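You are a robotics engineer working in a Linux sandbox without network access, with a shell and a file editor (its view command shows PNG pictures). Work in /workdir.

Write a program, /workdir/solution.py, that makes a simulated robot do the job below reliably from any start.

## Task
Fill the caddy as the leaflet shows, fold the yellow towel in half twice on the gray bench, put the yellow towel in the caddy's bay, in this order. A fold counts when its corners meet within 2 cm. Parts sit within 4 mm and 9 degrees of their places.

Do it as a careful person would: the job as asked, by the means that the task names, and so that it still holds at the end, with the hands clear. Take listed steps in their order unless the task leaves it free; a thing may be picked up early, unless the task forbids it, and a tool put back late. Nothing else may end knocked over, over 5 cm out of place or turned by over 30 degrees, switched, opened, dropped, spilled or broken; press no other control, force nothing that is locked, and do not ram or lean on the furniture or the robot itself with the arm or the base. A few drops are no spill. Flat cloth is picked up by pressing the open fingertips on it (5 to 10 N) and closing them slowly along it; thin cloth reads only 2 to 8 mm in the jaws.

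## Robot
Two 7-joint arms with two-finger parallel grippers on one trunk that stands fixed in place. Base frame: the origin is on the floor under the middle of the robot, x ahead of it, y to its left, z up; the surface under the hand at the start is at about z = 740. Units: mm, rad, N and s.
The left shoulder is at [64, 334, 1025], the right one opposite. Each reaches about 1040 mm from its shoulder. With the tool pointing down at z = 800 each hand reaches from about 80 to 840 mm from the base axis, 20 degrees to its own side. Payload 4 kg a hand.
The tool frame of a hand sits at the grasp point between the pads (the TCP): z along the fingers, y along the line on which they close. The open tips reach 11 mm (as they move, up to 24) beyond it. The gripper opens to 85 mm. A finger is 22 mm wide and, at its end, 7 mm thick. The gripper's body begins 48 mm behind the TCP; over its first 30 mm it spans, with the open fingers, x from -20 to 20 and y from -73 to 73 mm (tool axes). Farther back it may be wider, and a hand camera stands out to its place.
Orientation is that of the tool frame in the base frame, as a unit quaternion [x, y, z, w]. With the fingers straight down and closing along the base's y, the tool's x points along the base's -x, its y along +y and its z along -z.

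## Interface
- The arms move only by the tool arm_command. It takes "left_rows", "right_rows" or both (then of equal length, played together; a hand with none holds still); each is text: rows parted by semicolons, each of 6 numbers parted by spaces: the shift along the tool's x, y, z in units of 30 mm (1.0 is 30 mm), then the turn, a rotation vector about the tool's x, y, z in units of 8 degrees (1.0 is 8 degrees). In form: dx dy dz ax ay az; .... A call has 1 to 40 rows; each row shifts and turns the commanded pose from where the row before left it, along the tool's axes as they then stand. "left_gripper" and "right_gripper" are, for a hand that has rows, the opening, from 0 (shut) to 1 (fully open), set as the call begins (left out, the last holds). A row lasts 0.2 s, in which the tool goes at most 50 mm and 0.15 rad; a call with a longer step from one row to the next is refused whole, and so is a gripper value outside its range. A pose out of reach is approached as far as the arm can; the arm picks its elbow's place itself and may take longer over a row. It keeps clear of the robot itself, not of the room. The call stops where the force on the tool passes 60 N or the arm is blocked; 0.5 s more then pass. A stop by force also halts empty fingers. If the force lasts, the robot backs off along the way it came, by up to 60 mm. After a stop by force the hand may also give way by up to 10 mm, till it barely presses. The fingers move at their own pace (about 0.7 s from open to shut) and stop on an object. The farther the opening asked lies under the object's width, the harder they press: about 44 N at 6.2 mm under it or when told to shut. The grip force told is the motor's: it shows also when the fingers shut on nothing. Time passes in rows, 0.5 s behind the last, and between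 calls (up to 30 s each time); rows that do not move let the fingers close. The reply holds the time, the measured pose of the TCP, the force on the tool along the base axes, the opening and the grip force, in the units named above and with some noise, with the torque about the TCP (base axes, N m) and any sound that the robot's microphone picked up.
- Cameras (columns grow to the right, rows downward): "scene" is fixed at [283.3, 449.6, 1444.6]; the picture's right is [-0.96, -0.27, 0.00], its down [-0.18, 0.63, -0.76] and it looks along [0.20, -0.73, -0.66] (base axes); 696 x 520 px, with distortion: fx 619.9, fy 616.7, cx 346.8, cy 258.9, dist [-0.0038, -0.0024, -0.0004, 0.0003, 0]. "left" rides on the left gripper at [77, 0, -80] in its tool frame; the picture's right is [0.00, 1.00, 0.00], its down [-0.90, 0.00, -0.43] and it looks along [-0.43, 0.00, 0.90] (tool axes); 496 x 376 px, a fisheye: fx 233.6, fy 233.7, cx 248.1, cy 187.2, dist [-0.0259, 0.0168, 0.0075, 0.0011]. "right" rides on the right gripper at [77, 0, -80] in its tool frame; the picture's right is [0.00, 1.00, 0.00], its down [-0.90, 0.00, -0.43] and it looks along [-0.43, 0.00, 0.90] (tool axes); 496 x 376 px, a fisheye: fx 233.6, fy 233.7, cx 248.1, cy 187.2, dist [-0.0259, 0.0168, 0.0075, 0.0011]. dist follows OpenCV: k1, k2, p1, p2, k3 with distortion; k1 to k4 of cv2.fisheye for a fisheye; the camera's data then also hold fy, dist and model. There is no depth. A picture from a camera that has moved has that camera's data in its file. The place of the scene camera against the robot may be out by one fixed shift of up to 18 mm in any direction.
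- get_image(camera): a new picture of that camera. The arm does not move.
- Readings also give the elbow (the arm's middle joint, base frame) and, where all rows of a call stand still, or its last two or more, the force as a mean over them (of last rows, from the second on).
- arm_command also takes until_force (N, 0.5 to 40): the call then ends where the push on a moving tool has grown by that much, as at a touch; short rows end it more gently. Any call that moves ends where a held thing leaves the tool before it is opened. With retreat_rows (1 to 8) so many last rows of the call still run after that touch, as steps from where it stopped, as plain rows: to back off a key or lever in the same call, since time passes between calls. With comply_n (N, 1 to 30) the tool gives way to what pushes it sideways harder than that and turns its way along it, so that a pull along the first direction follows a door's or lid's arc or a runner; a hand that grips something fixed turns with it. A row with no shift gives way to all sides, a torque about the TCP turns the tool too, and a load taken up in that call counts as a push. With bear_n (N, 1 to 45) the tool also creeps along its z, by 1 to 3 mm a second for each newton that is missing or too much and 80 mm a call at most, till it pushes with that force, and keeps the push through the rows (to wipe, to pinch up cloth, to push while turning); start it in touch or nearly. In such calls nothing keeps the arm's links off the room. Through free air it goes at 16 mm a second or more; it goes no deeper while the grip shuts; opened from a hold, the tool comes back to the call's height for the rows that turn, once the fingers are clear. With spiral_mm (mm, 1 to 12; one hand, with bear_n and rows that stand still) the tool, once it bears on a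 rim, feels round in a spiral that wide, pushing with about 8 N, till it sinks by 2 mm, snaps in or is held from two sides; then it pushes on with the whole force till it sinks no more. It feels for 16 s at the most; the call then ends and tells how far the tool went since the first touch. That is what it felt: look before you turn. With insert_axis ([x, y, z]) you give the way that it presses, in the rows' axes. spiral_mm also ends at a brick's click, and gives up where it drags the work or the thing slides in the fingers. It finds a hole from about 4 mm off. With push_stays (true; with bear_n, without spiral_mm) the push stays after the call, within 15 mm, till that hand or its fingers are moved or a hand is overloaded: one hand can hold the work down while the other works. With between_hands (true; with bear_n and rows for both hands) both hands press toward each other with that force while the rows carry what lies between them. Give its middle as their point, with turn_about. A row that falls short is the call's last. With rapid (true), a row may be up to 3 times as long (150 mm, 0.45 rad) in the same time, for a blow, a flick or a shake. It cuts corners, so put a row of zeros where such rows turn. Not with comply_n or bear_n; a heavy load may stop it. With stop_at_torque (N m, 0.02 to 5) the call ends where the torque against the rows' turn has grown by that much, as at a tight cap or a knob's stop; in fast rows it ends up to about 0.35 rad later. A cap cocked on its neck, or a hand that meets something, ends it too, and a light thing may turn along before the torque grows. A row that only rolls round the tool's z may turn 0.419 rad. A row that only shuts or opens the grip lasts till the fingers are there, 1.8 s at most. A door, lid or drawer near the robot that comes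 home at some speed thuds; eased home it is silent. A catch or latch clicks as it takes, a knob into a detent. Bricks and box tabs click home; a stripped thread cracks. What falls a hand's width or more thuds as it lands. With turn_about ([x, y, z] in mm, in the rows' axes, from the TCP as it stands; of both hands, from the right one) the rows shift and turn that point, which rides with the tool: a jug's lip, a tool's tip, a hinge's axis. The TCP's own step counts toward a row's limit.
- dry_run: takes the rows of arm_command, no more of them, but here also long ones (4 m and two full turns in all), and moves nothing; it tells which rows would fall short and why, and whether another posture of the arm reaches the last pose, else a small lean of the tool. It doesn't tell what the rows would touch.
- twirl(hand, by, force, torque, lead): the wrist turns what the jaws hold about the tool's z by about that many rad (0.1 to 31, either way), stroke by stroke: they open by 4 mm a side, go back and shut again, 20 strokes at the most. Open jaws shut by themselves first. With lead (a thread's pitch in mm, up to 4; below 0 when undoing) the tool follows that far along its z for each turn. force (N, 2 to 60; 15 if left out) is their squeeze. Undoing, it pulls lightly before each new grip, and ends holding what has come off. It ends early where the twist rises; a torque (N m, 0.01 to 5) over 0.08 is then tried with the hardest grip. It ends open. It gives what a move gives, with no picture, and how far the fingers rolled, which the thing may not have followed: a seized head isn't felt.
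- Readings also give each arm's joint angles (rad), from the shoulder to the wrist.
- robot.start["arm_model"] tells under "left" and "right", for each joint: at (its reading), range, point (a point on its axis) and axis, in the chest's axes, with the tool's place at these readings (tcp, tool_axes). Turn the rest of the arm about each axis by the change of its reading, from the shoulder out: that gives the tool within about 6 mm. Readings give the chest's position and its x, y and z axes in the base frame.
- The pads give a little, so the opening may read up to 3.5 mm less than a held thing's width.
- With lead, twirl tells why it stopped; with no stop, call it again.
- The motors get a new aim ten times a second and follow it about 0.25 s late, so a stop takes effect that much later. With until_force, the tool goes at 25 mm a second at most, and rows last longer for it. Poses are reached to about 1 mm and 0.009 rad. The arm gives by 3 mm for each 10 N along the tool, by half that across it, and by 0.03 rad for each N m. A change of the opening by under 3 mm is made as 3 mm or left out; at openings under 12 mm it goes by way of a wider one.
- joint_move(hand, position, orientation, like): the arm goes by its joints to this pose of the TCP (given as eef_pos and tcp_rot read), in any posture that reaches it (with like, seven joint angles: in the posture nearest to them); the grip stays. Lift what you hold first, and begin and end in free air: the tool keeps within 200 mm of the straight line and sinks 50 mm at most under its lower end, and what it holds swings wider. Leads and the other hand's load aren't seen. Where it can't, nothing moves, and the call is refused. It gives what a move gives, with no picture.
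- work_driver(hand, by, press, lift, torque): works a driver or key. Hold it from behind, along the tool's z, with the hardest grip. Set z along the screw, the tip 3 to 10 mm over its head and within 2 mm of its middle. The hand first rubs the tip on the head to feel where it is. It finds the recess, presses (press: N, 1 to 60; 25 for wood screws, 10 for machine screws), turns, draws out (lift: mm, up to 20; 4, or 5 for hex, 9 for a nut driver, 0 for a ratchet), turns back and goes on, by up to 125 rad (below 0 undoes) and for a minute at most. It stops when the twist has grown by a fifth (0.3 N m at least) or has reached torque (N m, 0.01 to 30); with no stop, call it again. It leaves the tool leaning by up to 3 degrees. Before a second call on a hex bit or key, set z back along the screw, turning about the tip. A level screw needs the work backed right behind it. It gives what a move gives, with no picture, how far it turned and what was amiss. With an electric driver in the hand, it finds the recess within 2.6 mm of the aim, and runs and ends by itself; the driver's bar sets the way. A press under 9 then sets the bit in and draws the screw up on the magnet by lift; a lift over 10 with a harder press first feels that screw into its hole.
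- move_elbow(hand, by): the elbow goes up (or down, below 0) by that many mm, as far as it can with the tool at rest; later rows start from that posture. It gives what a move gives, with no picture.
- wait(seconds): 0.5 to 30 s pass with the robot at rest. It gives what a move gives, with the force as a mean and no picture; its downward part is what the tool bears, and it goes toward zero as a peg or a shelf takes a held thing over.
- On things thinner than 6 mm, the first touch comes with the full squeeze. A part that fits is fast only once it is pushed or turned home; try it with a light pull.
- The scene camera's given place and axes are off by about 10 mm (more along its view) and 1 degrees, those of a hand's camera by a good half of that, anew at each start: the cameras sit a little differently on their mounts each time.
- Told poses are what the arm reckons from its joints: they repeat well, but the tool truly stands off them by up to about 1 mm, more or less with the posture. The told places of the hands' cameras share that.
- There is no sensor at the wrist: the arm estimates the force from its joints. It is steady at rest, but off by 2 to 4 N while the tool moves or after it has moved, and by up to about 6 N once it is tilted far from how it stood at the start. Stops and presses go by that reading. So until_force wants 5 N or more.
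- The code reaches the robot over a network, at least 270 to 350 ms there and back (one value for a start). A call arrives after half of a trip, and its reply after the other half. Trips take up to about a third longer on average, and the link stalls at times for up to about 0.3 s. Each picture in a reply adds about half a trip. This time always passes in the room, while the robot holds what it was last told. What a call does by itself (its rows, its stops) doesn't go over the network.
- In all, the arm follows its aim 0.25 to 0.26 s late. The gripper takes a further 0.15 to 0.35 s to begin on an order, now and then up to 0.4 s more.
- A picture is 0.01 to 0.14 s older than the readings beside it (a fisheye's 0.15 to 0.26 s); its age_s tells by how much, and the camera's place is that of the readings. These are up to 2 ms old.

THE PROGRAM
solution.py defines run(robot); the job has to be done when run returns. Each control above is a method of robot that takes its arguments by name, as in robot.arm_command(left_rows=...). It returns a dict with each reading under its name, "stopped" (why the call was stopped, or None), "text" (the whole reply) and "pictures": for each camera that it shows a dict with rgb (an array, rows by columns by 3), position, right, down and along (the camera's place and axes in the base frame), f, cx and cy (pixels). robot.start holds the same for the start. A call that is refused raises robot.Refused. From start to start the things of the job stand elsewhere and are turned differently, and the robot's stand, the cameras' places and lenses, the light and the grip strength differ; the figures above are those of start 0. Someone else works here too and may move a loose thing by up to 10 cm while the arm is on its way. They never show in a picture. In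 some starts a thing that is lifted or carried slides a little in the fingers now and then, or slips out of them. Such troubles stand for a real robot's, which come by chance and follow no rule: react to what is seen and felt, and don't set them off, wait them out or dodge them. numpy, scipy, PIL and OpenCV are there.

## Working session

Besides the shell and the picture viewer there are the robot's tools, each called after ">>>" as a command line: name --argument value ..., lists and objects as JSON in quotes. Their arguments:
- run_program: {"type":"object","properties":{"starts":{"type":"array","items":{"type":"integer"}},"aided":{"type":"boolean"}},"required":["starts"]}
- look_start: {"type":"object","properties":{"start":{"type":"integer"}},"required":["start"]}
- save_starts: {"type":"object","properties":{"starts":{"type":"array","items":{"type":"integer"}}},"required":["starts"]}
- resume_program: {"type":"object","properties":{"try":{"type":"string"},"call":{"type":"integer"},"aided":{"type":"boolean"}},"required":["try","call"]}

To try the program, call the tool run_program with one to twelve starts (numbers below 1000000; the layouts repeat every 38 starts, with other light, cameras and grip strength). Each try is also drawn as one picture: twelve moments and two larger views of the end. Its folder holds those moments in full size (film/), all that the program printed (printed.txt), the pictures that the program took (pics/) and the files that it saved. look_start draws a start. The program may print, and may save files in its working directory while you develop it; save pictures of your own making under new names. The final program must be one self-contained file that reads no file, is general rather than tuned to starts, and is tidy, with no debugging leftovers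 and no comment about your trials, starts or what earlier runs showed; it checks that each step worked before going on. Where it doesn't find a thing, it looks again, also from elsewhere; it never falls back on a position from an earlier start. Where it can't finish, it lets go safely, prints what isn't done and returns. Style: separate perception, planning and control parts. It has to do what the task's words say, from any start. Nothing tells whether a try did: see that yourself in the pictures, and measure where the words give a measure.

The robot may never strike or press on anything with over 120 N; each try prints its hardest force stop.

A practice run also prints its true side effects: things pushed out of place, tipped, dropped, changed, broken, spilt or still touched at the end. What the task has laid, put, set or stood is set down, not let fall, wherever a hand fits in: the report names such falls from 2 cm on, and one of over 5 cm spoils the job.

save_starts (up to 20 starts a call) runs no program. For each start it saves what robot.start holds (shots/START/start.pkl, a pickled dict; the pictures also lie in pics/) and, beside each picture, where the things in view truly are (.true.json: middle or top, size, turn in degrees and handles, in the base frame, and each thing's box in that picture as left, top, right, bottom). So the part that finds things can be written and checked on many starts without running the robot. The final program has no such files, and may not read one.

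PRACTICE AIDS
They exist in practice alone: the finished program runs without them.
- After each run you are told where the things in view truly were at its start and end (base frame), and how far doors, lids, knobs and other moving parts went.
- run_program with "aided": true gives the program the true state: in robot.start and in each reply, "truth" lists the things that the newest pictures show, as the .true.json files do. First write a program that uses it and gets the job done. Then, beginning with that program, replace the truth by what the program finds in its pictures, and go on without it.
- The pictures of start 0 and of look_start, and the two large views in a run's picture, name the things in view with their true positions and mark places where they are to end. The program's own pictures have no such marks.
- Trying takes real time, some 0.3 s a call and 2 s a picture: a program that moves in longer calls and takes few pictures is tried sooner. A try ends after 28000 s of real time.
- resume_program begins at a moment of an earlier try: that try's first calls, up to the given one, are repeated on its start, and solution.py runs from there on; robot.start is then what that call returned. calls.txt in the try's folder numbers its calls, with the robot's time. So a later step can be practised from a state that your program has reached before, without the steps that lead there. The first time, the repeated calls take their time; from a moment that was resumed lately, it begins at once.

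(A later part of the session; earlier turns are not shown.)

```bash
cd /workdir; cat src/36_cloth.py
```

```text
# ============================================================================
# Planning: handling the towel
# ============================================================================

FINGERTIPS = vec(0, 0, fingertip_reach(0))
# After no, one and two folds: how much a side may be too long, a flank and an end too short, a side bent, a corner blunt.
TOLERANCES = ((9, 11, 22, 20, 30), (9, 14, 25, 14, 16), (12, 25, 25, 16, 18))
RUN_UP = 105.0  # hanging cloth first grazes the bench this far, so that its hem trails and does not tuck under


class Site:
    """The free part of the bench left of the caddy; places on it count from its near right corner."""

    def __init__(self, scene):
        front, _, _, left = scene.bench
        x, y = CADDY_HALF
        caddy = scene.caddy.apply(box_corners(-x, x, -y, y, 0, 0))[:, 1].max()
        self.corner = vec(max(front, 280), max(caddy + 45, min(-60, left - 490)), BENCH_Z)

    def at(self, ahead, aside, height=0.0):
        return self.corner + (ahead, aside, height)

    @property
    def overhead(self):
        """Where a hand holds the towel up so that it hangs clear of everything."""
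        return vec(520, self.corner[1] + 120, 1395)


@dataclass(frozen=True)
class Station:
    """A point on the way of held cloth, and the way it faces there."""
    point: np.ndarray
    direction: float = 0.0
    lean: float = 0.0  # how far the fingers lean that way
    bank: float = 0.0  # how steeply the line from the right hand to the left one rises

    def moved(self, ahead=0.0, up=0.0, lean=None):
        point = self.point + ahead * heading(self.direction) + up * UP
        return Station(point, self.direction, self.lean if lean is None else lean)


@dataclass(frozen=True)
class Hold:
    """How a hand stands to a station: how far to its left, with its camera on which side, and leaning toward that."""
    aside: float = 0.0
    facing: float = 0.0
    splay: float = 0.0

    def pose(self, reach, station, opening=0.0, slack=0.14):
        R = rot_z(station.direction) @ rot_y(-station.lean) @ hand_down(self.facing, self.splay)
        point = station.point + rot_z(station.direction) @ rot_x(station.bank) @ vec(0, self.aside, 0)
        return leaned(reach, point, R, fingertip_reach(opening) * UP, slack)


def leaned(reach, point, R, offset, slack=0.14):
    """A tool pose that has its point `offset` at a point, with axes R or tilted as little as the arm needs."""
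    angles = np.radians(np.arange(-60, 61, 3))
    tilts = np.array(list(itertools.product(angles, angles)))
    closing = unit(at_height(R[:, 1], 0))
    axes = Rotation.from_rotvec(tilts @ [np.cross(closing, UP), closing]).as_matrix() @ R
    places = point - axes @ offset
    lack = np.maximum(slack - reach.slack(*reach.joints(places, axes)), 0)
    best = (np.hypot(tilts[:, 0], 1.4 * tilts[:, 1]) + 20 * lack).argmin()
    return Pose(places[best], axes[best])


def overlook(reach, camera):
    """A pose of the right hand from which its camera looks down from a place."""
    return leaned(reach, camera, hand_down(80, 10), CAMERA_AT, 0.2)


def rest_pose(reach, site, side):
    """Where a hand waits while the other works on the site."""
    station = Station(site.at(120, 500, 250), 60) if side == "left" else Station(site.at(100, -230, 300), -20)
    return Hold().pose(reach, station)


def level_hold(side, half=0.0):
    """The hold of a hand that reaches in from its own side with level fingers, its camera underneath."""
    return Hold(SIDES[side] * half, 105 * SIDES[side], -85)


def tip_pinch(outline, tip, inset, facing):
    """The station and hold that pinch a tip of the cloth, with the camera about on the side `facing`."""
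    inward = outline.inward(tip)
    return Station(tip + inset * heading(inward), inward), Hold(facing=90 if wrap(facing - inward) > 0 else -90)


def pair_pinch(left, right):
    """The station between two points, facing across the line through them, and half their distance."""
    return Station((left + right) / 2, wrap(bearing(left - right) - 90)), distance(left, right) / 2


@dataclass
class Hem:
    """A side of a spread towel: how little it looks like a true edge, how to take it, and the towel's size from it."""
    flaw: float
    station: Station
    holds: dict
    depth: float


def hems(panel):
    """Its near, right and far sides. The last was held when it was laid, and is often a crease."""
    for a, b, inward, doubt in ((1, 2, 1, 0), (2, 3, 1, 3), (3, 0, -1, 20)):
        edge, half = pair_pinch(*panel.tips[[a, b][::inward]])
        misses = np.abs(np.subtract(TOWEL, 2 * half + 3))
        flaw = misses.min() + panel.strays[a] + panel.blunts[[a, b]].sum() / 3 + doubt
        facing = -90 if edge.direction > 30 else 90
        holds = {side: Hold(sign * (half - 12), facing) for side, sign in SIDES.items()}
        yield Hem(flaw, edge.moved(9 * inward, lean=2 * inward), holds, TOWEL[misses.argmax()])


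def best_hem(panel, reaches):
    """The soundest side that both hands can take with their fingers well upright."""
    def cost(hem):
        poses = [hem.holds[side].pose(reach, hem.station) for side, reach in reaches.items()]
        return hem.flaw + 1.5 * max(180 - tilt_of(pose) for pose in poses)

    return min(hems(panel), key=cost)


def caddy_gaps(points, caddy):
    """How far points lie outside the caddy; below 0 inside it."""
    local = np.abs(caddy.local(points)[:, :2]) - CADDY_HALF
    return np.where(local.max(axis=1) > 0, np.linalg.norm(np.maximum(local, 0), axis=1), local.max(axis=1))


def lies_in_bay(outline, caddy):
    x, y, _ = caddy.local(outline.border).T
    inside = x.min() > INSERT_END - 8 and x.max() < CADDY_HALF[0] + 2 and np.abs(y).max() < CADDY_HALF[1] + 2
    return inside and 0.19 < outline.area / np.prod(TOWEL) < 0.3


def heap_tip(outline, scene):
    """A point that sticks out of a heap, away from the caddy's walls and the bench's edge, and toward the right arm."""
    room = np.minimum(np.abs(caddy_gaps(outline.border, scene.caddy)), outline.border[:, 0] - scene.bench[0] + 35)
    out = outline.border - outline.middle
    score = np.linalg.norm(out, axis=1) + 0.3 * out @ heading(200) + 4 * np.minimum(room, 50)
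    return outline.border[score.argmax()]


def trailing(start, end):
    """Stations that hang cloth from one hand over a point, then draw it out along the bench toward another."""
    direction = bearing(end - start)
    last = Station(end, direction).moved(up=15)
    return [Station(start, direction).moved(up=450), last.moved(-25, 10), last]


def wheeling(start, end, banks):
    """Stations that wheel two hands round each other, while their middle goes from one point to another."""
    count = int(abs(banks[1] - banks[0]) / 20) + 2
    return [Station(point, bank=bank) for point, bank in zip(np.linspace(start, end, count), np.linspace(*banks, count))][1:]


def laying(end, direction, length, lean=-30):
    """Stations that lay hanging cloth of a length flat on the bench, drawing it up to a point."""
    last = Station(end, direction, lean).moved(up=12)
    return [last.moved(-length - RUN_UP, length, lean / 3), last.moved(-length, length - 38, lean / 3),
            last.moved(-length / 2, length / 2 - 25, 2 * lean / 3), last.moved(-25, 3), last]


def turning(start, end, early):
    """Stations that lift cloth at one station and turn it on its way to another; the share `early` while it rises."""
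    turn = wrap(end.direction - start.direction)
    shares = np.linspace(early, 1, int(abs(turn) / 30) + 2)[:-1]
    first = at_height(start.point, end.point[2])
    return [start.moved(up=40, lean=0),
            *(Station(first + (end.point - first) * s, start.direction + turn * s) for s in shares), end]


def stowing(start, caddy, lead):
    """Stations that turn the folded towel on the bench and draw it over the caddy's left wall into the bay.

    The fingers hold it `lead` ahead of its middle.
    """
    def in_caddy(x, y, z, direction):
        return Station(caddy.apply(vec(x, y, z)), caddy.yaw + direction)

    entry = in_caddy(25, 225, 12, -72)
    turn = wrap(entry.direction - start.direction)
    first, last = (station.moved(-lead - 30).point for station in (start, entry))
    swing = [Station(at_height(first + (last - first) * s, entry.point[2]), start.direction + turn * s ** 1.5)
             .moved(lead + 30) for s in np.linspace(0, 1, 6)]
    x = BAY_MIDDLE[0]
    return swing + [in_caddy(x - 20, 195, 50, -76), in_caddy(x, 125, 55, -86), in_caddy(x, 60, 50, -90),
                    in_caddy(x, 30, 35, -90), in_caddy(x, -lead, 16, -90)]


def misfit(panel, folds):
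    """How far a panel is from the towel folded so many times, either way round; up to 1 it is neat.

    A side that is too long shows layers that do not meet; one that is a little short may only be puffed up.
    """
    longer, shorter, narrower, stray, blunt = TOLERANCES[folds]
    misfits = []
    for length, width in np.divide((TOWEL, TOWEL[::-1]), FOLDED[folds]):
        excess = np.r_[panel.lengths - length, panel.widths - width]
        misfits.append(max(excess.max() / longer, -excess[:2].min() / shorter, -excess[2:].min() / narrower))
    return max(min(misfits), panel.strays.max() / stray, panel.blunts.max() / blunt)
```

```bash
cd /workdir; cat src/46_fold.py
```

```text
# ============================================================================
# Control: folding the towel and stowing it
# ============================================================================

class Folder:
    """Opens the towel out, folds it and lays it in the bay; each step is chosen from a new look at it."""

    def __init__(self, rig, scene):
        self.rig, self.scene = rig, scene
        self.arms = self.left, self.right = rig.left, rig.right
        self.place = scene.caddy.apply(vec(40, 230, 0))  # where the towel is expected
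        self.folds = 0
        self.openings = 0  # how often it has been opened out
        self.layings = 0   # how often it has been laid anew since then

    @property
    def site(self):
        return Site(self.scene)

    def fold_and_stow(self):
        troubles = 0
        for _ in range(40):
            try:
                if troubles > 1:
                    troubles = 0
                    self.fetch()
                elif self.advance():
                    return
                troubles = 0
            except Trouble as trouble:
                print(f"towel: {trouble}")
                troubles += 1
                self.let_go()
        raise Trouble("the towel could not be folded and laid in the bay")

    def advance(self):
        """Look at the towel and take the step that it calls for; True once it lies folded in the bay."""
        self.rest(self.left)
        if self.folds == 2:
            watch_caddy(self.right, self.scene)
        outline = self.look(self.place, (400, 330, 270)[self.folds], (3, 5, 10)[self.folds])
        panel = outline.panel(10)
        hem = best_hem(panel, {arm.side: arm.reach for arm in self.arms})
        if self.folds == 2 and lies_in_bay(outline, self.scene.caddy):
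            return True
        while self.folds and not self.is_neat(panel, self.folds):
            self.folds -= 1
        if caddy_gaps(outline.border, self.scene.caddy).min() < 0:
            self.fetch()
        elif self.folds == 2:
            self.stow(panel)
        elif self.folds == 1:
            self.fold_strip(panel)
        elif self.is_neat(panel, 0):
            self.fold_sheet(panel)
        elif outline.area > 0.56 * np.prod(TOWEL) and hem.flaw < 70 and self.layings < 5:
            self.lay_anew(hem)
        else:
            self.open_out(outline)
        return False

    def is_neat(self, panel, folds):
        return misfit(panel, folds) < 1 + 0.1 * max(self.openings - 2, 0)

    def clear_caddy(self):
        """Take the towel away if it lies on the caddy or close by it."""
        if caddy_gaps(self.look(self.place, 380, 15).border, self.scene.caddy).min() < 20:
            self.fetch()

    # ---- the steps

    def fetch(self):
        """Take the towel from wherever it lies and draw it out on the site."""
        arm, site = self.right, self.site
        self.rest(self.left)
        self.folds = 0
        outline = self.look(self.place, 380, 15)
        self.lift_heap(arm, outline, heap_tip(outline, self.scene))
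        self.lay({arm: Hold(facing=70)}, trailing(site.at(75, 220), site.at(330, 60)), 40)
        self.place = site.at(200, 140)

    def open_out(self, outline):
        """Get two opposite corners in hand, then two neighbouring ones, and lay the towel flat by these."""
        site = self.site
        self.place, self.layings = site.at(200, 170), 0
        self.openings += 1
        holds = self.pair(min(self.take_opposite_corners(outline) + 60, 372) / 2, -90)
        self.convey(holds, [Station(site.at(100, 170, 310))] + laying(site.at(290, 200), 0, 200, 0))
        self.release([self.right], 40)
        triangle = self.look(site.at(130, 200), 270, 3, whole=False)
        edge, half = pair_pinch(self.fingertips(self.left), triangle.farthest_along(165))
        self.pinch({self.right: Hold(14 - half, 90)}, edge.moved(9, lean=2), 28)
        self.lay_flat(self.pair(half - 7), edge, TOWEL[1] - 14)

    def take_opposite_corners(self, outline):
        """Hang the towel from one hand and catch its lowest corner with the other, by turns; tells the last length."""
        tip, top = heap_tip(outline, self.scene), self.site.overhead
        holder = self.left if tip[1] > self.site.at(0, 170)[1] else self.right
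        self.rest(self.rig.other(holder))
        self.lift_heap(holder, outline, tip)
        length = self.catch_lowest(self.rig.other(holder))
        for _ in range(2):
            holder = self.hand_over(holder, length)
            length = self.catch_lowest(self.rig.other(holder))
            if length > 0.63 * np.hypot(*TOWEL):
                middle = top - length / 2 * UP
                self.convey({arm: level_hold(arm.side, length / 2 - 10) for arm in self.arms},
                            wheeling(middle, at_height(middle, 1120), (90 * SIDES[holder.side], 0)), 40)
                return length
        raise Trouble("no two opposite corners were found")

    def lift_heap(self, arm, outline, tip):
        station, hold = tip_pinch(outline, tip, 22, 20)
        self.pinch({arm: hold}, station, 40)
        self.convey({arm: hold}, [station.moved(up=380)], 40)

    def catch_lowest(self, arm):
        """Grip the lowest tip of the towel that hangs from the other hand; tells how far below that hand it was."""
        holder, hold, top = self.rig.other(arm), level_hold(arm.side), self.site.overhead
        ahead, aside = heading(hold.facing + 180), heading(hold.facing + 90)
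        for turn, depth in ((0, 21), (-25, 36), (18, 36)):
            self.convey({holder: level_hold(holder.side)}, [Station(top, turn * SIDES[holder.side])], 40, 4)
            views = []
            for offset in (85, -85, 0):
                station = Station(top - 170 * ahead + offset * aside - 255 * UP)
                arm.go(hold.pose(arm.reach, station), Relief(self.scene), FULL_OPENING)
                views.append(arm.look())
            tip = hanging_tip(views, top, 19)
            if tip is None or tip[2] > top[2] - 200:
                continue
            before, there = (hold.pose(arm.reach, Station(tip + reach * ahead)) for reach in (-65, depth))
            arm.move(before, there, step=30)
            arm.set_opening(0)
            self.squeeze([arm])
            if self.has_cloth(arm):
                return distance(top, arm.pose.apply(FINGERTIPS))
            arm.move(before, opening=FULL_OPENING)
        raise Trouble("its lowest corner could not be caught")

    def hand_over(self, holder, length):
        """Bring the lower hand to the top, and let the towel hang from it alone; tells that hand."""
        sign, top, half = SIDES[holder.side], self.site.overhead, min(length / 2 - 10, 150)
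        self.convey({arm: level_hold(arm.side, half) for arm in self.arms},
                    wheeling(top - length / 2 * UP, top + rot_x(-58 * sign) @ vec(0, sign * half, 0),
                             (90 * sign, -58 * sign)), 40)
        holder.set_opening(FULL_OPENING)
        holder.move(holder.aim.backed(55), settle=0)
        return self.rig.other(holder)

    def pair(self, half, right_facing=90):
        return {self.left: Hold(half, 90), self.right: Hold(-half, right_facing)}

    def lay_anew(self, hem):
        """Take a spread towel by the ends of a side, hang it and lay it flat."""
        holds = {arm: hem.holds[arm.side] for arm in self.arms}
        self.layings += 1
        self.pinch(holds, hem.station, 28)
        self.lay_flat(holds, hem.station, hem.depth - 18)

    def lay_flat(self, holds, start, length):
        """Lay the towel, which hangs so long from the hands, in the near right corner of the site."""
        end = self.site.at(40 + length, 22 + holds[self.left].aside)
        self.place = end - length / 2 * heading(0)
        self.lay_down(holds, start, laying(end, 0, length, 0), 28, 0.3)

    def fold_sheet(self, panel):
        """Lift the towel by the middles of two sides, so that it hangs double, and lay it along the site."""
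        start, half = pair_pinch(*panel.flanks)
        holds = {self.left: Hold(half - 13, 90), self.right: Hold(13 - half, 90)}
        self.pinch(holds, start, 50)
        end, direction, length = self.site.at(228, 68), -62, panel.lengths.mean() / 2 - 19
        self.folds, self.place = 1, end - length / 2 * heading(direction)
        self.lay_down(holds, start, laying(end, direction, length), 16)

    def fold_strip(self, panel):
        """Do the same with the halved towel, whose crease lies on the right."""
        start, half = pair_pinch(*panel.flanks)
        holds = {self.left: Hold(half - 16, 90), self.right: Hold(9 - half, -90, -8)}
        self.pinch(holds, start, 70, 10)
        end, length = self.site.at(205, 115), panel.lengths.mean() / 2 - 30
        self.folds, self.place = 2, end - length / 2 * heading(0)
        self.lay_down(holds, start, laying(end, 0, length), 16)

    def stow(self, panel):
        """Pinch all layers at the last crease and draw the towel into the bay."""
        holds, half = {self.right: Hold(0, 90)}, panel.lengths.mean() / 2
        start = Station(panel.middle, panel.direction).moved(half + 4 - FULL_OPENING / 2)
        self.pinch(holds, start, FULL_OPENING, 10, -40)
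        self.place = self.scene.caddy.apply(BAY_MIDDLE)
        self.convey(holds, stowing(start.moved(-40), self.scene.caddy, half - 62), 13)
        self.release([self.right], FULL_OPENING)

    # ---- looking and handling

    def look(self, point, height, thickness, whole=True):
        """The towel's outline, seen from over a point and, if need be, from elsewhere too."""
        arm, views = self.right, []
        elsewhere = [self.site.at(200, 200), self.scene.caddy.p, self.site.at(100, 0), self.site.at(300, 100)]
        for _ in range(6):
            arm.go(overlook(arm.reach, at_height(point, BENCH_Z + height)), Relief(self.scene), FULL_OPENING)
            views.append(arm.look())
            outline = find_towel(views, self.scene, thickness)
            if outline is None and elsewhere:
                point, height = elsewhere.pop(0), 400
            elif outline is not None and whole and len(outline.cut) and len(views) < 4:
                point = (outline.cut.mean(axis=0) + outline.middle) / 2
            elif outline is not None:
                self.place = outline.middle
                return outline
        raise Trouble("the towel was not found")

    def rest(self, arm):
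        pose = rest_pose(arm.reach, self.site, arm.side)
        if not arm.is_at(pose):
            arm.go(pose, Relief(self.scene))

    @staticmethod
    def fingertips(arm):
        return at_height(arm.pose.apply(FINGERTIPS), BENCH_Z)

    @staticmethod
    def has_cloth(arm):
        return 0.3 < arm.width < 16

    def pinch(self, holds, station, opening, force=7, sweep=0.0):
        """Pinch the cloth at a station; a hand that misses it tries again with its fingers wider apart."""
        for arm in sorted(holds, key=lambda arm: arm is self.left):
            arm.go(holds[arm].pose(arm.reach, station.moved(up=100), opening), Relief(self.scene), opening)
        for width in np.minimum(opening + vec(0, 16, 32), FULL_OPENING):
            self.gather({arm: hold.pose(arm.reach, station.moved(up=8), width, 0.05) for arm, hold in holds.items()},
                        width, force, sweep * heading(station.direction))
            holds = {arm: hold for arm, hold in holds.items() if not self.has_cloth(arm)}
            if not holds:
                return
        self.release([arm for arm in self.arms if arm in holds or self.has_cloth(arm)], opening)
        raise Trouble("the fingers did not catch it")

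    def gather(self, poses, opening, force, sweep):
        """Press the open fingertips on the cloth and close them along it, shifting by `sweep` meanwhile."""
        self.rig.move({arm: [pose.shifted(45 * UP)] for arm, pose in poses.items()}, 30, opening, 0)
        self.rig.move({arm: [pose] for arm, pose in poses.items()}, until_force=force + 3)
        self.rig.play({arm: [arm.aim] * 6 for arm in poses}, settle=0, bear_n=force)
        rows = round(opening / 4.4) if sweep.any() else 1
        self.rig.play({arm: between(arm.aim, arm.aim.shifted(sweep), rows) for arm in poses}, 0, bear_n=force)
        self.squeeze(list(poses))

    def squeeze(self, arms):
        """Ease and shut the fingers again where the cloth has yielded and left them without force."""
        for _ in range(2):
            slack = {arm: [arm.aim] for arm in arms if arm.grip_force < 10}
            for opening in (4.5, 0) if slack else ():
                self.rig.play(slack, opening, 0)

    def convey(self, holds, stations, step=28.0, settle=1):
        """Take held cloth through stations."""
        paths = {arm: [hold.pose(arm.reach, station) for station in stations] for arm, hold in holds.items()}
        stopped = self.rig.move(paths, step, settle=settle)
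        if stopped or not all(arm.is_at(path[-1]) for arm, path in paths.items()):
            raise Trouble(f"the hands did not get it to its place: {stopped or 'out of reach'}")
        if not all(self.has_cloth(arm) for arm in holds):
            raise Trouble("it slipped from the fingers")

    def lay(self, holds, stations, opening):
        self.convey(holds, stations)
        self.release(list(holds), opening)

    def lay_down(self, holds, start, stations, opening, early=0.0):
        """Lift the cloth clear of the bench, let it hang still over the first of the stations, and lay it."""
        raised = stations[0].moved(up=20)
        self.convey(holds, turning(start, raised, early), 35, 5)
        self.lay(holds, stations, opening)

    def release(self, arms, opening):
        """Open the fingers, draw them out of the cloth and rise."""
        self.rig.play({arm: [arm.aim] for arm in arms}, opening, 0)
        paths = {}
        for arm in arms:
            clear = arm.pose.backed(35).apply(FINGERTIPS)
            paths[arm] = [leaned(arm.reach, point, arm.pose.R, FINGERTIPS) for point in (clear, clear + 60 * UP)]
        self.rig.move(paths, 15, settle=0)

    def let_go(self):
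        """Open the fingers and withdraw, after laying on the site whatever hangs from them."""
        holder = next(filter(self.has_cloth, self.arms), None)
        for arm in self.arms:
            if arm is not holder and not arm.is_at(rest_pose(arm.reach, self.site, arm.side)):
                self.release([arm], 60)
                self.rest(arm)
        if holder:
            self.place = self.site.at(170, 150)
            height = np.clip(holder.pose.p[2] - BENCH_Z, 150, 330)
            self.lay({holder: Hold(facing=45)}, [Station(self.site.at(110, 170, height)),
                                                 Station(self.site.at(260, 130, 25))], 60)
```

```bash
cd /workdir; cat src/40_arm.py src/50_job.py src/90_dev.py src/28_towel.py
```

```text
# ============================================================================
# Control: the arms
# ============================================================================

class Trouble(Exception):
    """A step did not work out; the text says which and how."""


class Arm:
    """One arm, its gripper and its camera."""

    def __init__(self, rig, side):
        self.rig, self.side = rig, side
        start = rig.robot.start
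        self.reach = Reach(start["arm_model"][side], np.array(start["chest position"], float))
        self.mount = np.zeros(6)
        self.aim = self.pose  # the pose that the motors were last sent to

    def _read(self, name):
        return self.rig.reading[f"{self.side}_{name}"]

    @property
    def pose(self):
        return Pose(self._read("eef_pos"), Rotation.from_quat(self._read("tcp_rot")).as_matrix())

    @property
    def joints(self):
        return np.array(self._read("joint angles"), float)

    @property
    def force(self):
        return np.array(self._read("wrist_force"), float)

    @property
    def width(self):
        return float(self._read("width"))

    @property
    def grip_force(self):
        return float(self._read("finger_force"))

    def holds(self):
        return self.width > 1 and self.grip_force > 5

    def look(self):
        picture = self.rig.robot.get_image(camera=self.side)["pictures"][self.side]
        return View(picture, self.mount, self.pose, self.width)

    def move(self, *goals, **options):
        """Go through the poses in straight lines; tells why the motion stopped, or None."""
        return self.rig.move({self: goals}, **options)

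    def shift(self, shift, **options):
        return self.move(self.aim.shifted(shift), **options)

    def hold_still(self, rows=1, opening=None, **options):
        return self.rig.play({self: [self.aim] * rows}, opening, 0, **options)

    def set_opening(self, opening):
        self.hold_still(1, opening)

    def go(self, goal, relief, opening=None, load=None):
        """Go to a pose over everything in the relief, with the points of a load in the tool frame."""
        self.raise_elbow()
        for by_joints in (False, True):
            if by_joints:
                self.move(next(overhead_poses(self.reach, self.pose), self.pose), opening=opening)
                self.regroup(next(overhead_poses(self.reach, goal), goal), goal)
            path = route(self.reach, relief, self.aim, goal, self.joints, max(self.width, opening or 0), load,
                         -1.0 if by_joints else -0.03)
            if path:
                self.run(path, opening)
            if self.is_at(goal):
                return
        raise Trouble(f"the {self.side} arm cannot get to a pose")

    def raise_elbow(self):
        shoulder_angle = self.reach.posture([self.pose])[0][0, 1]
        sag = self.reach.shoulder[2] + self.reach.upper * np.cos(shoulder_angle) - self._read("elbow")[2]
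        if sag > 30:
            self.rig.note(self.rig.robot.move_elbow(hand=self.side, by=float(sag)))

    def run(self, path, opening=None):
        stopped = self.rig.play({self: path}, opening)
        if stopped:
            raise Trouble(f"the {self.side} arm was stopped on its way: {stopped}")

    def look_at(self, point, camera, relief, facing=None):
        """A view of a point from about a place, or None if the arm can't get one."""
        pose = vantage(self.reach, relief, point, camera, self.joints, facing)
        if pose is None:
            return None
        self.go(pose, relief)
        return self.look()

    def is_at(self, goal, slack=9.0):
        return self.pose.is_near(goal, slack, 0.06)

    def regroup(self, goal, onward=None):
        """Go to a pose by the joints, ending in a posture that is untwisted there or at an onward pose."""
        onward = onward or goal
        like = self.reach.follow(between(onward, goal, 12), self.reach.posture([onward])[0][0])[1]
        try:
            self.rig.note(self.rig.robot.joint_move(
                hand=self.side, position=goal.p.tolist(), like=like.tolist(),
                orientation=Rotation.from_matrix(goal.R).as_quat().tolist()))
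        except self.rig.robot.Refused as refusal:
            raise Trouble(f"the {self.side} arm cannot reach a pose: {refusal}")


def row_text(start, end):
    step = start.inverse() @ end
    return " ".join(f"{x:.5f}" for x in (*step.p / 30, *Rotation.from_matrix(step.R).as_rotvec(degrees=True) / 8))


class Rig:
    """The link to the robot: turns paths into rows and keeps the newest reading."""

    def __init__(self, robot):
        self.robot, self.reading = robot, robot.start
        self.left, self.right = Arm(self, "left"), Arm(self, "right")

    def other(self, arm):
        return self.left if arm is self.right else self.right

    def note(self, reading):
        """Take in a reading. An aim that its arm has not reached is given up; a near one is nudged toward it."""
        self.reading = reading
        for arm in (self.left, self.right):
            near = arm.is_at(arm.aim, 3.0)
            arm.aim = between(arm.aim, arm.pose, 4)[0] if near else arm.pose

    def play(self, paths, opening=None, settle=1, **options):
        """Run dense paths of equal length, one pose a row; tells why the motion stopped, or None."""
        paths = {arm: path + path[-1:] * settle for arm, path in paths.items()}
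        for first in range(0, len(next(iter(paths.values()))), 40):
            for arm, path in paths.items():
                poses = [path[first - 1] if first else arm.aim] + path[first:first + 40]
                options[f"{arm.side}_rows"] = ";".join(row_text(a, b) for a, b in zip(poses, poses[1:]))
                arm.aim = poses[-1]
                if opening is not None:
                    options[f"{arm.side}_gripper"] = float(np.clip(opening / FULL_OPENING, 0, 1))
            self.note(self.robot.arm_command(**options))
            if self.reading["stopped"]:
                return self.reading["stopped"]
        return None

    def move(self, goals, step=45.0, opening=None, settle=1, **options):
        """Take one or both hands through their poses, in step with each other."""
        paths, poses = {arm: [] for arm in goals}, {arm: arm.aim for arm in goals}
        for stage in zip(*goals.values()):
            count = max(rows_needed(poses[arm], goal, step) for arm, goal in zip(goals, stage))
            for arm, goal in zip(goals, stage):
                paths[arm] += between(poses[arm], goal, count)
                poses[arm] = goal
        return self.play(paths, opening, settle, **options)


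# ============================================================================
# The job
# ============================================================================

def run(robot):
    rig = Rig(robot)
    undone = ["filling the caddy", "folding the towel and laying it in the bay"]
    try:
        scene, views = survey(rig)
        folder = Folder(rig, scene)
        folder.clear_caddy()
        find_parts(rig.right, scene, views)
        Packer(rig.right, scene).fill()
        undone.pop(0)
        folder.fold_and_stow()
        undone.pop(0)
    except (Trouble, robot.Refused) as trouble:
        print(f"Not done: {' and '.join(undone)} ({trouble}).")
    withdraw(rig)
    if not undone:
        print("Done: the caddy is filled and the folded towel lies in its bay.")


def withdraw(rig):
    """Leave both hands empty and clear of everything."""
    for arm in (rig.left, rig.right):
        try:
            if arm.holds():
                arm.move(arm.pose.at_height(BENCH_Z), until_force=8)
                arm.set_opening(min(arm.width + 16, FULL_OPENING))
            rise_and_park(arm)
        except (Trouble, rig.robot.Refused) as trouble:
            print(f"The {arm.side} arm is not parked: {trouble}.")
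import builtins, os, time, pickle, json
np.set_printoptions(precision=1, suppress=True, linewidth=170)
_log = open('log.txt', 'w')
def log(*a): builtins.print(*a, file=_log, flush=True)
try: START = int(os.getcwd().split('start')[-1])
except ValueError: START = -1
class Spy:
    """wraps the robot: logs calls, keeps truth"""
    def __init__(s, robot):
        s.r = robot; s.start = robot.start; s.Refused = robot.Refused; s.t0 = time.time(); s.n = 0
        s.truth = {}; s.rec = []; s.trace = []; s.last = robot.start; s.note(robot.start)
    def note(s, r):
        for t in r.get('truth') or []: s.truth[t['name']] = t
    def __getattr__(s, name):
        f = getattr(s.r, name)
        def g(**kw):
            r = f(**kw); s.n += 1; s.note(r)
            if name == 'get_image':
                log(f"#{s.n} img {kw['camera']}")
                s.rec.append(dict(n=s.n, camera=kw['camera'], truth=r.get('truth'), reading={k: v for k, v in s.last.items() if k not in ('pictures', 'text', 'truth', 'arm_model')}))
                pickle.dump(s.rec, open('rec.pkl', 'wb'))
            elif name != 'dry_run':
                s.last = r
                if 'yellow towel' in s.truth: s.trace.append(dict(n=s.n, t=r['time'], C=np.array(s.truth['yellow towel']['own_corners'], float), **{h: (np.array(r[h + '_eef_pos']), np.array(r[h + '_tcp_rot']), r[h + '_width']) for h in ('left', 'right')})); pickle.dump(s.trace, open('trace.pkl', 'wb'))
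                hs = [h for h in ('left', 'right') if h + '_rows' in kw or kw.get('hand') == h]
                opts = {k: (round(v, 2) if isinstance(v, float) else v) for k, v in kw.items() if 'rows' not in k and k not in ('position', 'orientation', 'like', 'hand')}
                if 'out of reach' in r['text'] or 'fell short' in r['text']: log('!! SHORT', [l[:160] for l in r['text'].split('\n') if 'reach' in l or 'short' in l][:1])
                extra = [l for l in r['text'].split('\n') if l and l.split(':')[0] not in r and not l.startswith('truth')]
                log(f"  #{s.n} {name[:5]} t{r['time']} r{time.time()-s.t0:.0f}", *[f"{h[0]}{np.array(r[h+'_eef_pos'])} F{np.array(r[h+'_wrist_force'])} w{r[h+'_width']}/{r[h+'_finger_force']:.0f} q{np.array(r[h+'_joint angles'])[2:]}" for h in hs], opts or '', (r['stopped'] or '')[:75], *extra)
            return r
        return g
    def at(s, name):
        t = s.truth[name]; return np.array(t.get('centre', t.get('top')), float)
def for_cam(c, R): return Pose(np.array(c, float) - R @ CAMERA_AT, R)
def wrapm(cls, name, after):
    f = getattr(cls, name)
    def g(self, *a, **k):
        r = f(self, *a, **k); after(self, r, *a, **k); return r
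    setattr(cls, name, g)
# ============================================================================
# Perception: the towel
# ============================================================================

class Outline:
    """The towel's border as seen from above, as points round it."""

    def __init__(self, border, cut):
        self.border = border
        self.cut = cut  # the points at which it runs out of sight
        moments = cv2.moments(np.float32(border[:, :2]))
        self.area = moments["m00"]
        self.middle = vec(moments["m10"] / self.area, moments["m01"] / self.area, BENCH_Z)

    def farthest_from(self, point):
        return self.border[np.linalg.norm(self.border - point, axis=1).argmax()]

    def farthest_along(self, direction):
        return self.border[(self.border @ heading(direction)).argmax()]

    def inward(self, point):
        """The direction into the cloth from a point on the border."""
        index = np.linalg.norm(self.border - point, axis=1).argmin()
        around = np.roll(self.border, 25 - index, axis=0)[:51]
        chord = around[-12:].mean(axis=0) - around[:12].mean(axis=0)
        return bearing(chord) + 90

    def side(self, frame, half):
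        """The straight line, as a point and its outward normal, along the side at x = half[0] of a frame."""
        x, y, _ = frame.local(self.border).T
        on_side = (x > 0) & (np.abs(y) < half[1] - 16)
        slope, offset = least_squares(lambda line: np.polyval(line, y[on_side]) - x[on_side], [0, half[0]],
                                      loss="soft_l1").x
        return frame.apply(vec(offset, 0, 0)), frame.R @ unit(vec(1, -slope, 0))

    def panel(self, direction):
        """The four-sided figure that fits the border, facing about in a direction."""
        centre, size, turn = cv2.minAreaRect(np.float32(self.border[:, :2]))
        first = round(wrap(direction - turn) / 90)
        sides = [self.side(Pose([*centre, BENCH_Z], rot_z(turn + 90 * k)), np.roll(size, k) / 2)
                 for k in range(first, first + 4)]
        corners = [np.linalg.solve([n, m, UP], [n @ p, m @ q, BENCH_Z])
                   for (p, n), (q, m) in zip(sides, sides[1:] + sides[:1])]
        beyond = np.array([(self.border - p) @ n for p, n in sides[1:] + sides[:1]])
        strays = np.where(beyond == beyond.max(axis=0), np.abs(beyond), 0).max(axis=1)
        tips = self.border[np.linalg.norm(self.border - np.array(corners)[:, None], axis=2).argmin(axis=1)]
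        return Panel(np.array(corners), tips, strays)


@dataclass
class Panel:
    """Cloth that lies as a rectangle, more or less."""
    corners: np.ndarray  # far left, near left, near right, far right
    tips: np.ndarray     # the points of the border that are nearest to them
    strays: np.ndarray   # how far the border leaves the side that follows each corner

    @property
    def blunts(self):
        """How far the cloth falls short of each corner."""
        return np.linalg.norm(self.tips - self.corners, axis=1)

    @property
    def middle(self):
        return self.corners.mean(axis=0)

    @property
    def flanks(self):
        """The middles of its left and right sides."""
        return self.corners[:2].mean(axis=0), self.corners[2:].mean(axis=0)

    @property
    def direction(self):
        return bearing(self.corners[0] - self.corners[1] + self.corners[3] - self.corners[2])

    @property
    def lengths(self):
        """The lengths of its left and right sides."""
        return vec(distance(*self.corners[:2]), distance(*self.corners[2:]))

    @property
    def widths(self):
        """The lengths of its far and near sides."""
        return vec(distance(*self.corners[::3]), distance(*self.corners[1:3]))


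def is_yellow(view, depth):
    """Mask of the pixels that are at least so deep a yellow."""
    red, blue, _ = cv2.split(view.tone)
    return (blue < -depth) & (red > -0.16) & (red < 0.44)


def is_towel(view, scene):
    """1 on the pixels that show the towel, 0 on those where glare may have bleached it, -1 on the others."""
    _, green, blue = cv2.split(cv2.GaussianBlur(view.rgb, (0, 0), 0.7))
    bench = (view.fit("bench") > 3) & (view.clear > 0)
    tint = green - blue - (np.median((green - blue)[bench]) if bench.any() else 25)
    sure = is_yellow(view, 0.22) | (is_yellow(view, 0) & (green > 215) & (tint > 19))
    others = scene.lookalikes(view, "bamboo") | view.cover(scene.part_shapes(), 3)
    return np.select([others, sure, (green > 232) & (tint > -6)], [-1, 1, 0], -1)


def largest_contour(mask):
    """The cells (column, row) round the largest patch of a mask."""
    contours = cv2.findContours(mask, cv2.RETR_EXTERNAL, cv2.CHAIN_APPROX_NONE)[0]
    return max(contours, key=cv2.contourArea, default=np.zeros((1, 1, 2), np.int32))[:, 0]


def snapped(contour, yellowness):
    """The cells (column, row) of a contour, each moved across it to where the yellow begins."""
    along = unit(np.roll(contour, -4, axis=0) - np.roll(contour, 4, axis=0))
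    inward, offsets = along[:, ::-1] * (1, -1), np.arange(-3, 3.1, 0.5)
    profiles = sample(yellowness, contour[:, None] + inward[:, None] * offsets[:, None])
    slope = np.gradient(cv2.GaussianBlur(profiles, (5, 5), 1.2), axis=1)
    return contour + inward * peak_offsets(slope, offsets, slope.argmax(axis=1))[0][:, None]


def find_towel(views, scene, height):
    """The outline of the towel, taken to lie this high over the bench, or None."""
    x0, _, y0, y1 = scene.bench
    grid, level = Grid(x0 - 5, x0 + 620, y0 + 350, y1 + 5, 1.5), BENCH_Z + height
    votes = grid.blend(views, [is_towel(view, scene) for view in views], level)
    green, blue = (grid.blend(views, [view.rgb[..., k] for view in views], level) for k in (1, 2))
    seeds = np.int32(np.select([votes > 0.5, votes < -0.5], [2, 1], 0))
    edges = cv2.GaussianBlur(cv2.merge([green, blue, 2 * (green - blue)]), (0, 0), 1)
    cloth = np.uint8(cv2.watershed(np.uint8(np.clip(edges, 0, 255)), seeds) == 2)
    cloth = cv2.morphologyEx(cv2.morphologyEx(cloth, cv2.MORPH_OPEN, disc(1)), cv2.MORPH_CLOSE, disc(3))
    contour = largest_contour(cloth | (cv2.morphologyEx(cloth, cv2.MORPH_CLOSE, disc(30)) & (green > 228)))
    if cv2.contourArea(contour) * grid.step ** 2 < 4000:
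        return None
    cells = snapped(contour, green - blue)
    border = np.c_[grid.origin + grid.step * cells[:, ::-1], np.full(len(cells), BENCH_Z)]
    unseen = np.uint8(grid.blend(views, [1.0] * len(views), level) < 0.5)
    return Outline(border, border[cv2.dilate(unseen, disc(3))[contour[:, 1], contour[:, 0]] > 0])


def silhouette(view):
    """Mask of the towel against the room; its thin tips may be only a little yellower than the wall."""
    sure = np.uint8(is_yellow(view, 0.27))
    near, around = (cv2.dilate(sure, disc(radius)) > 0 for radius in (14, 30))
    wall = np.median(view.tone[around & ~near, 1]) if sure.any() else 0.0
    return cv2.dilate(np.uint8(near & is_yellow(view, np.clip(0.09 - wall, 0.08, 0.27))), disc(1)) > 0


def hanging_tip(views, top, bite):
    """The point `bite` over the lowest tip of the towel that hangs from a point, or None.

    The towel is what is left of the space there after each view has carved away what it shows empty.
    """
    points = top + np.moveaxis(np.mgrid[-128:129:4, -128:129:4, -440:-130:3], 0, -1)
    votes = 0
    for view in views:
        vote = np.float32(np.where(silhouette(view), 1, -3) * view.clear)
        votes = votes + view.sample(vote, points.reshape(len(points), -1, 3))
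    labels, count = ndimage.label(votes.reshape(points.shape[:3]) > 1.5, np.ones((3, 3, 3)))
    if count == 0:
        return None
    towel = points[labels == 1 + np.bincount(labels.flat)[1:].argmax()]
    tip = towel[towel[:, 2].argmin()]
    for rise in np.linspace(0, bite, 4)[1:]:
        around = towel[(np.abs(towel[:, 2] - towel[:, 2].min() - rise) < 3) & (np.linalg.norm(towel - tip, axis=1) < 30)]
        tip = around.mean(axis=0) if len(around) else tip
    return tip if len(towel) > 500 else None
```

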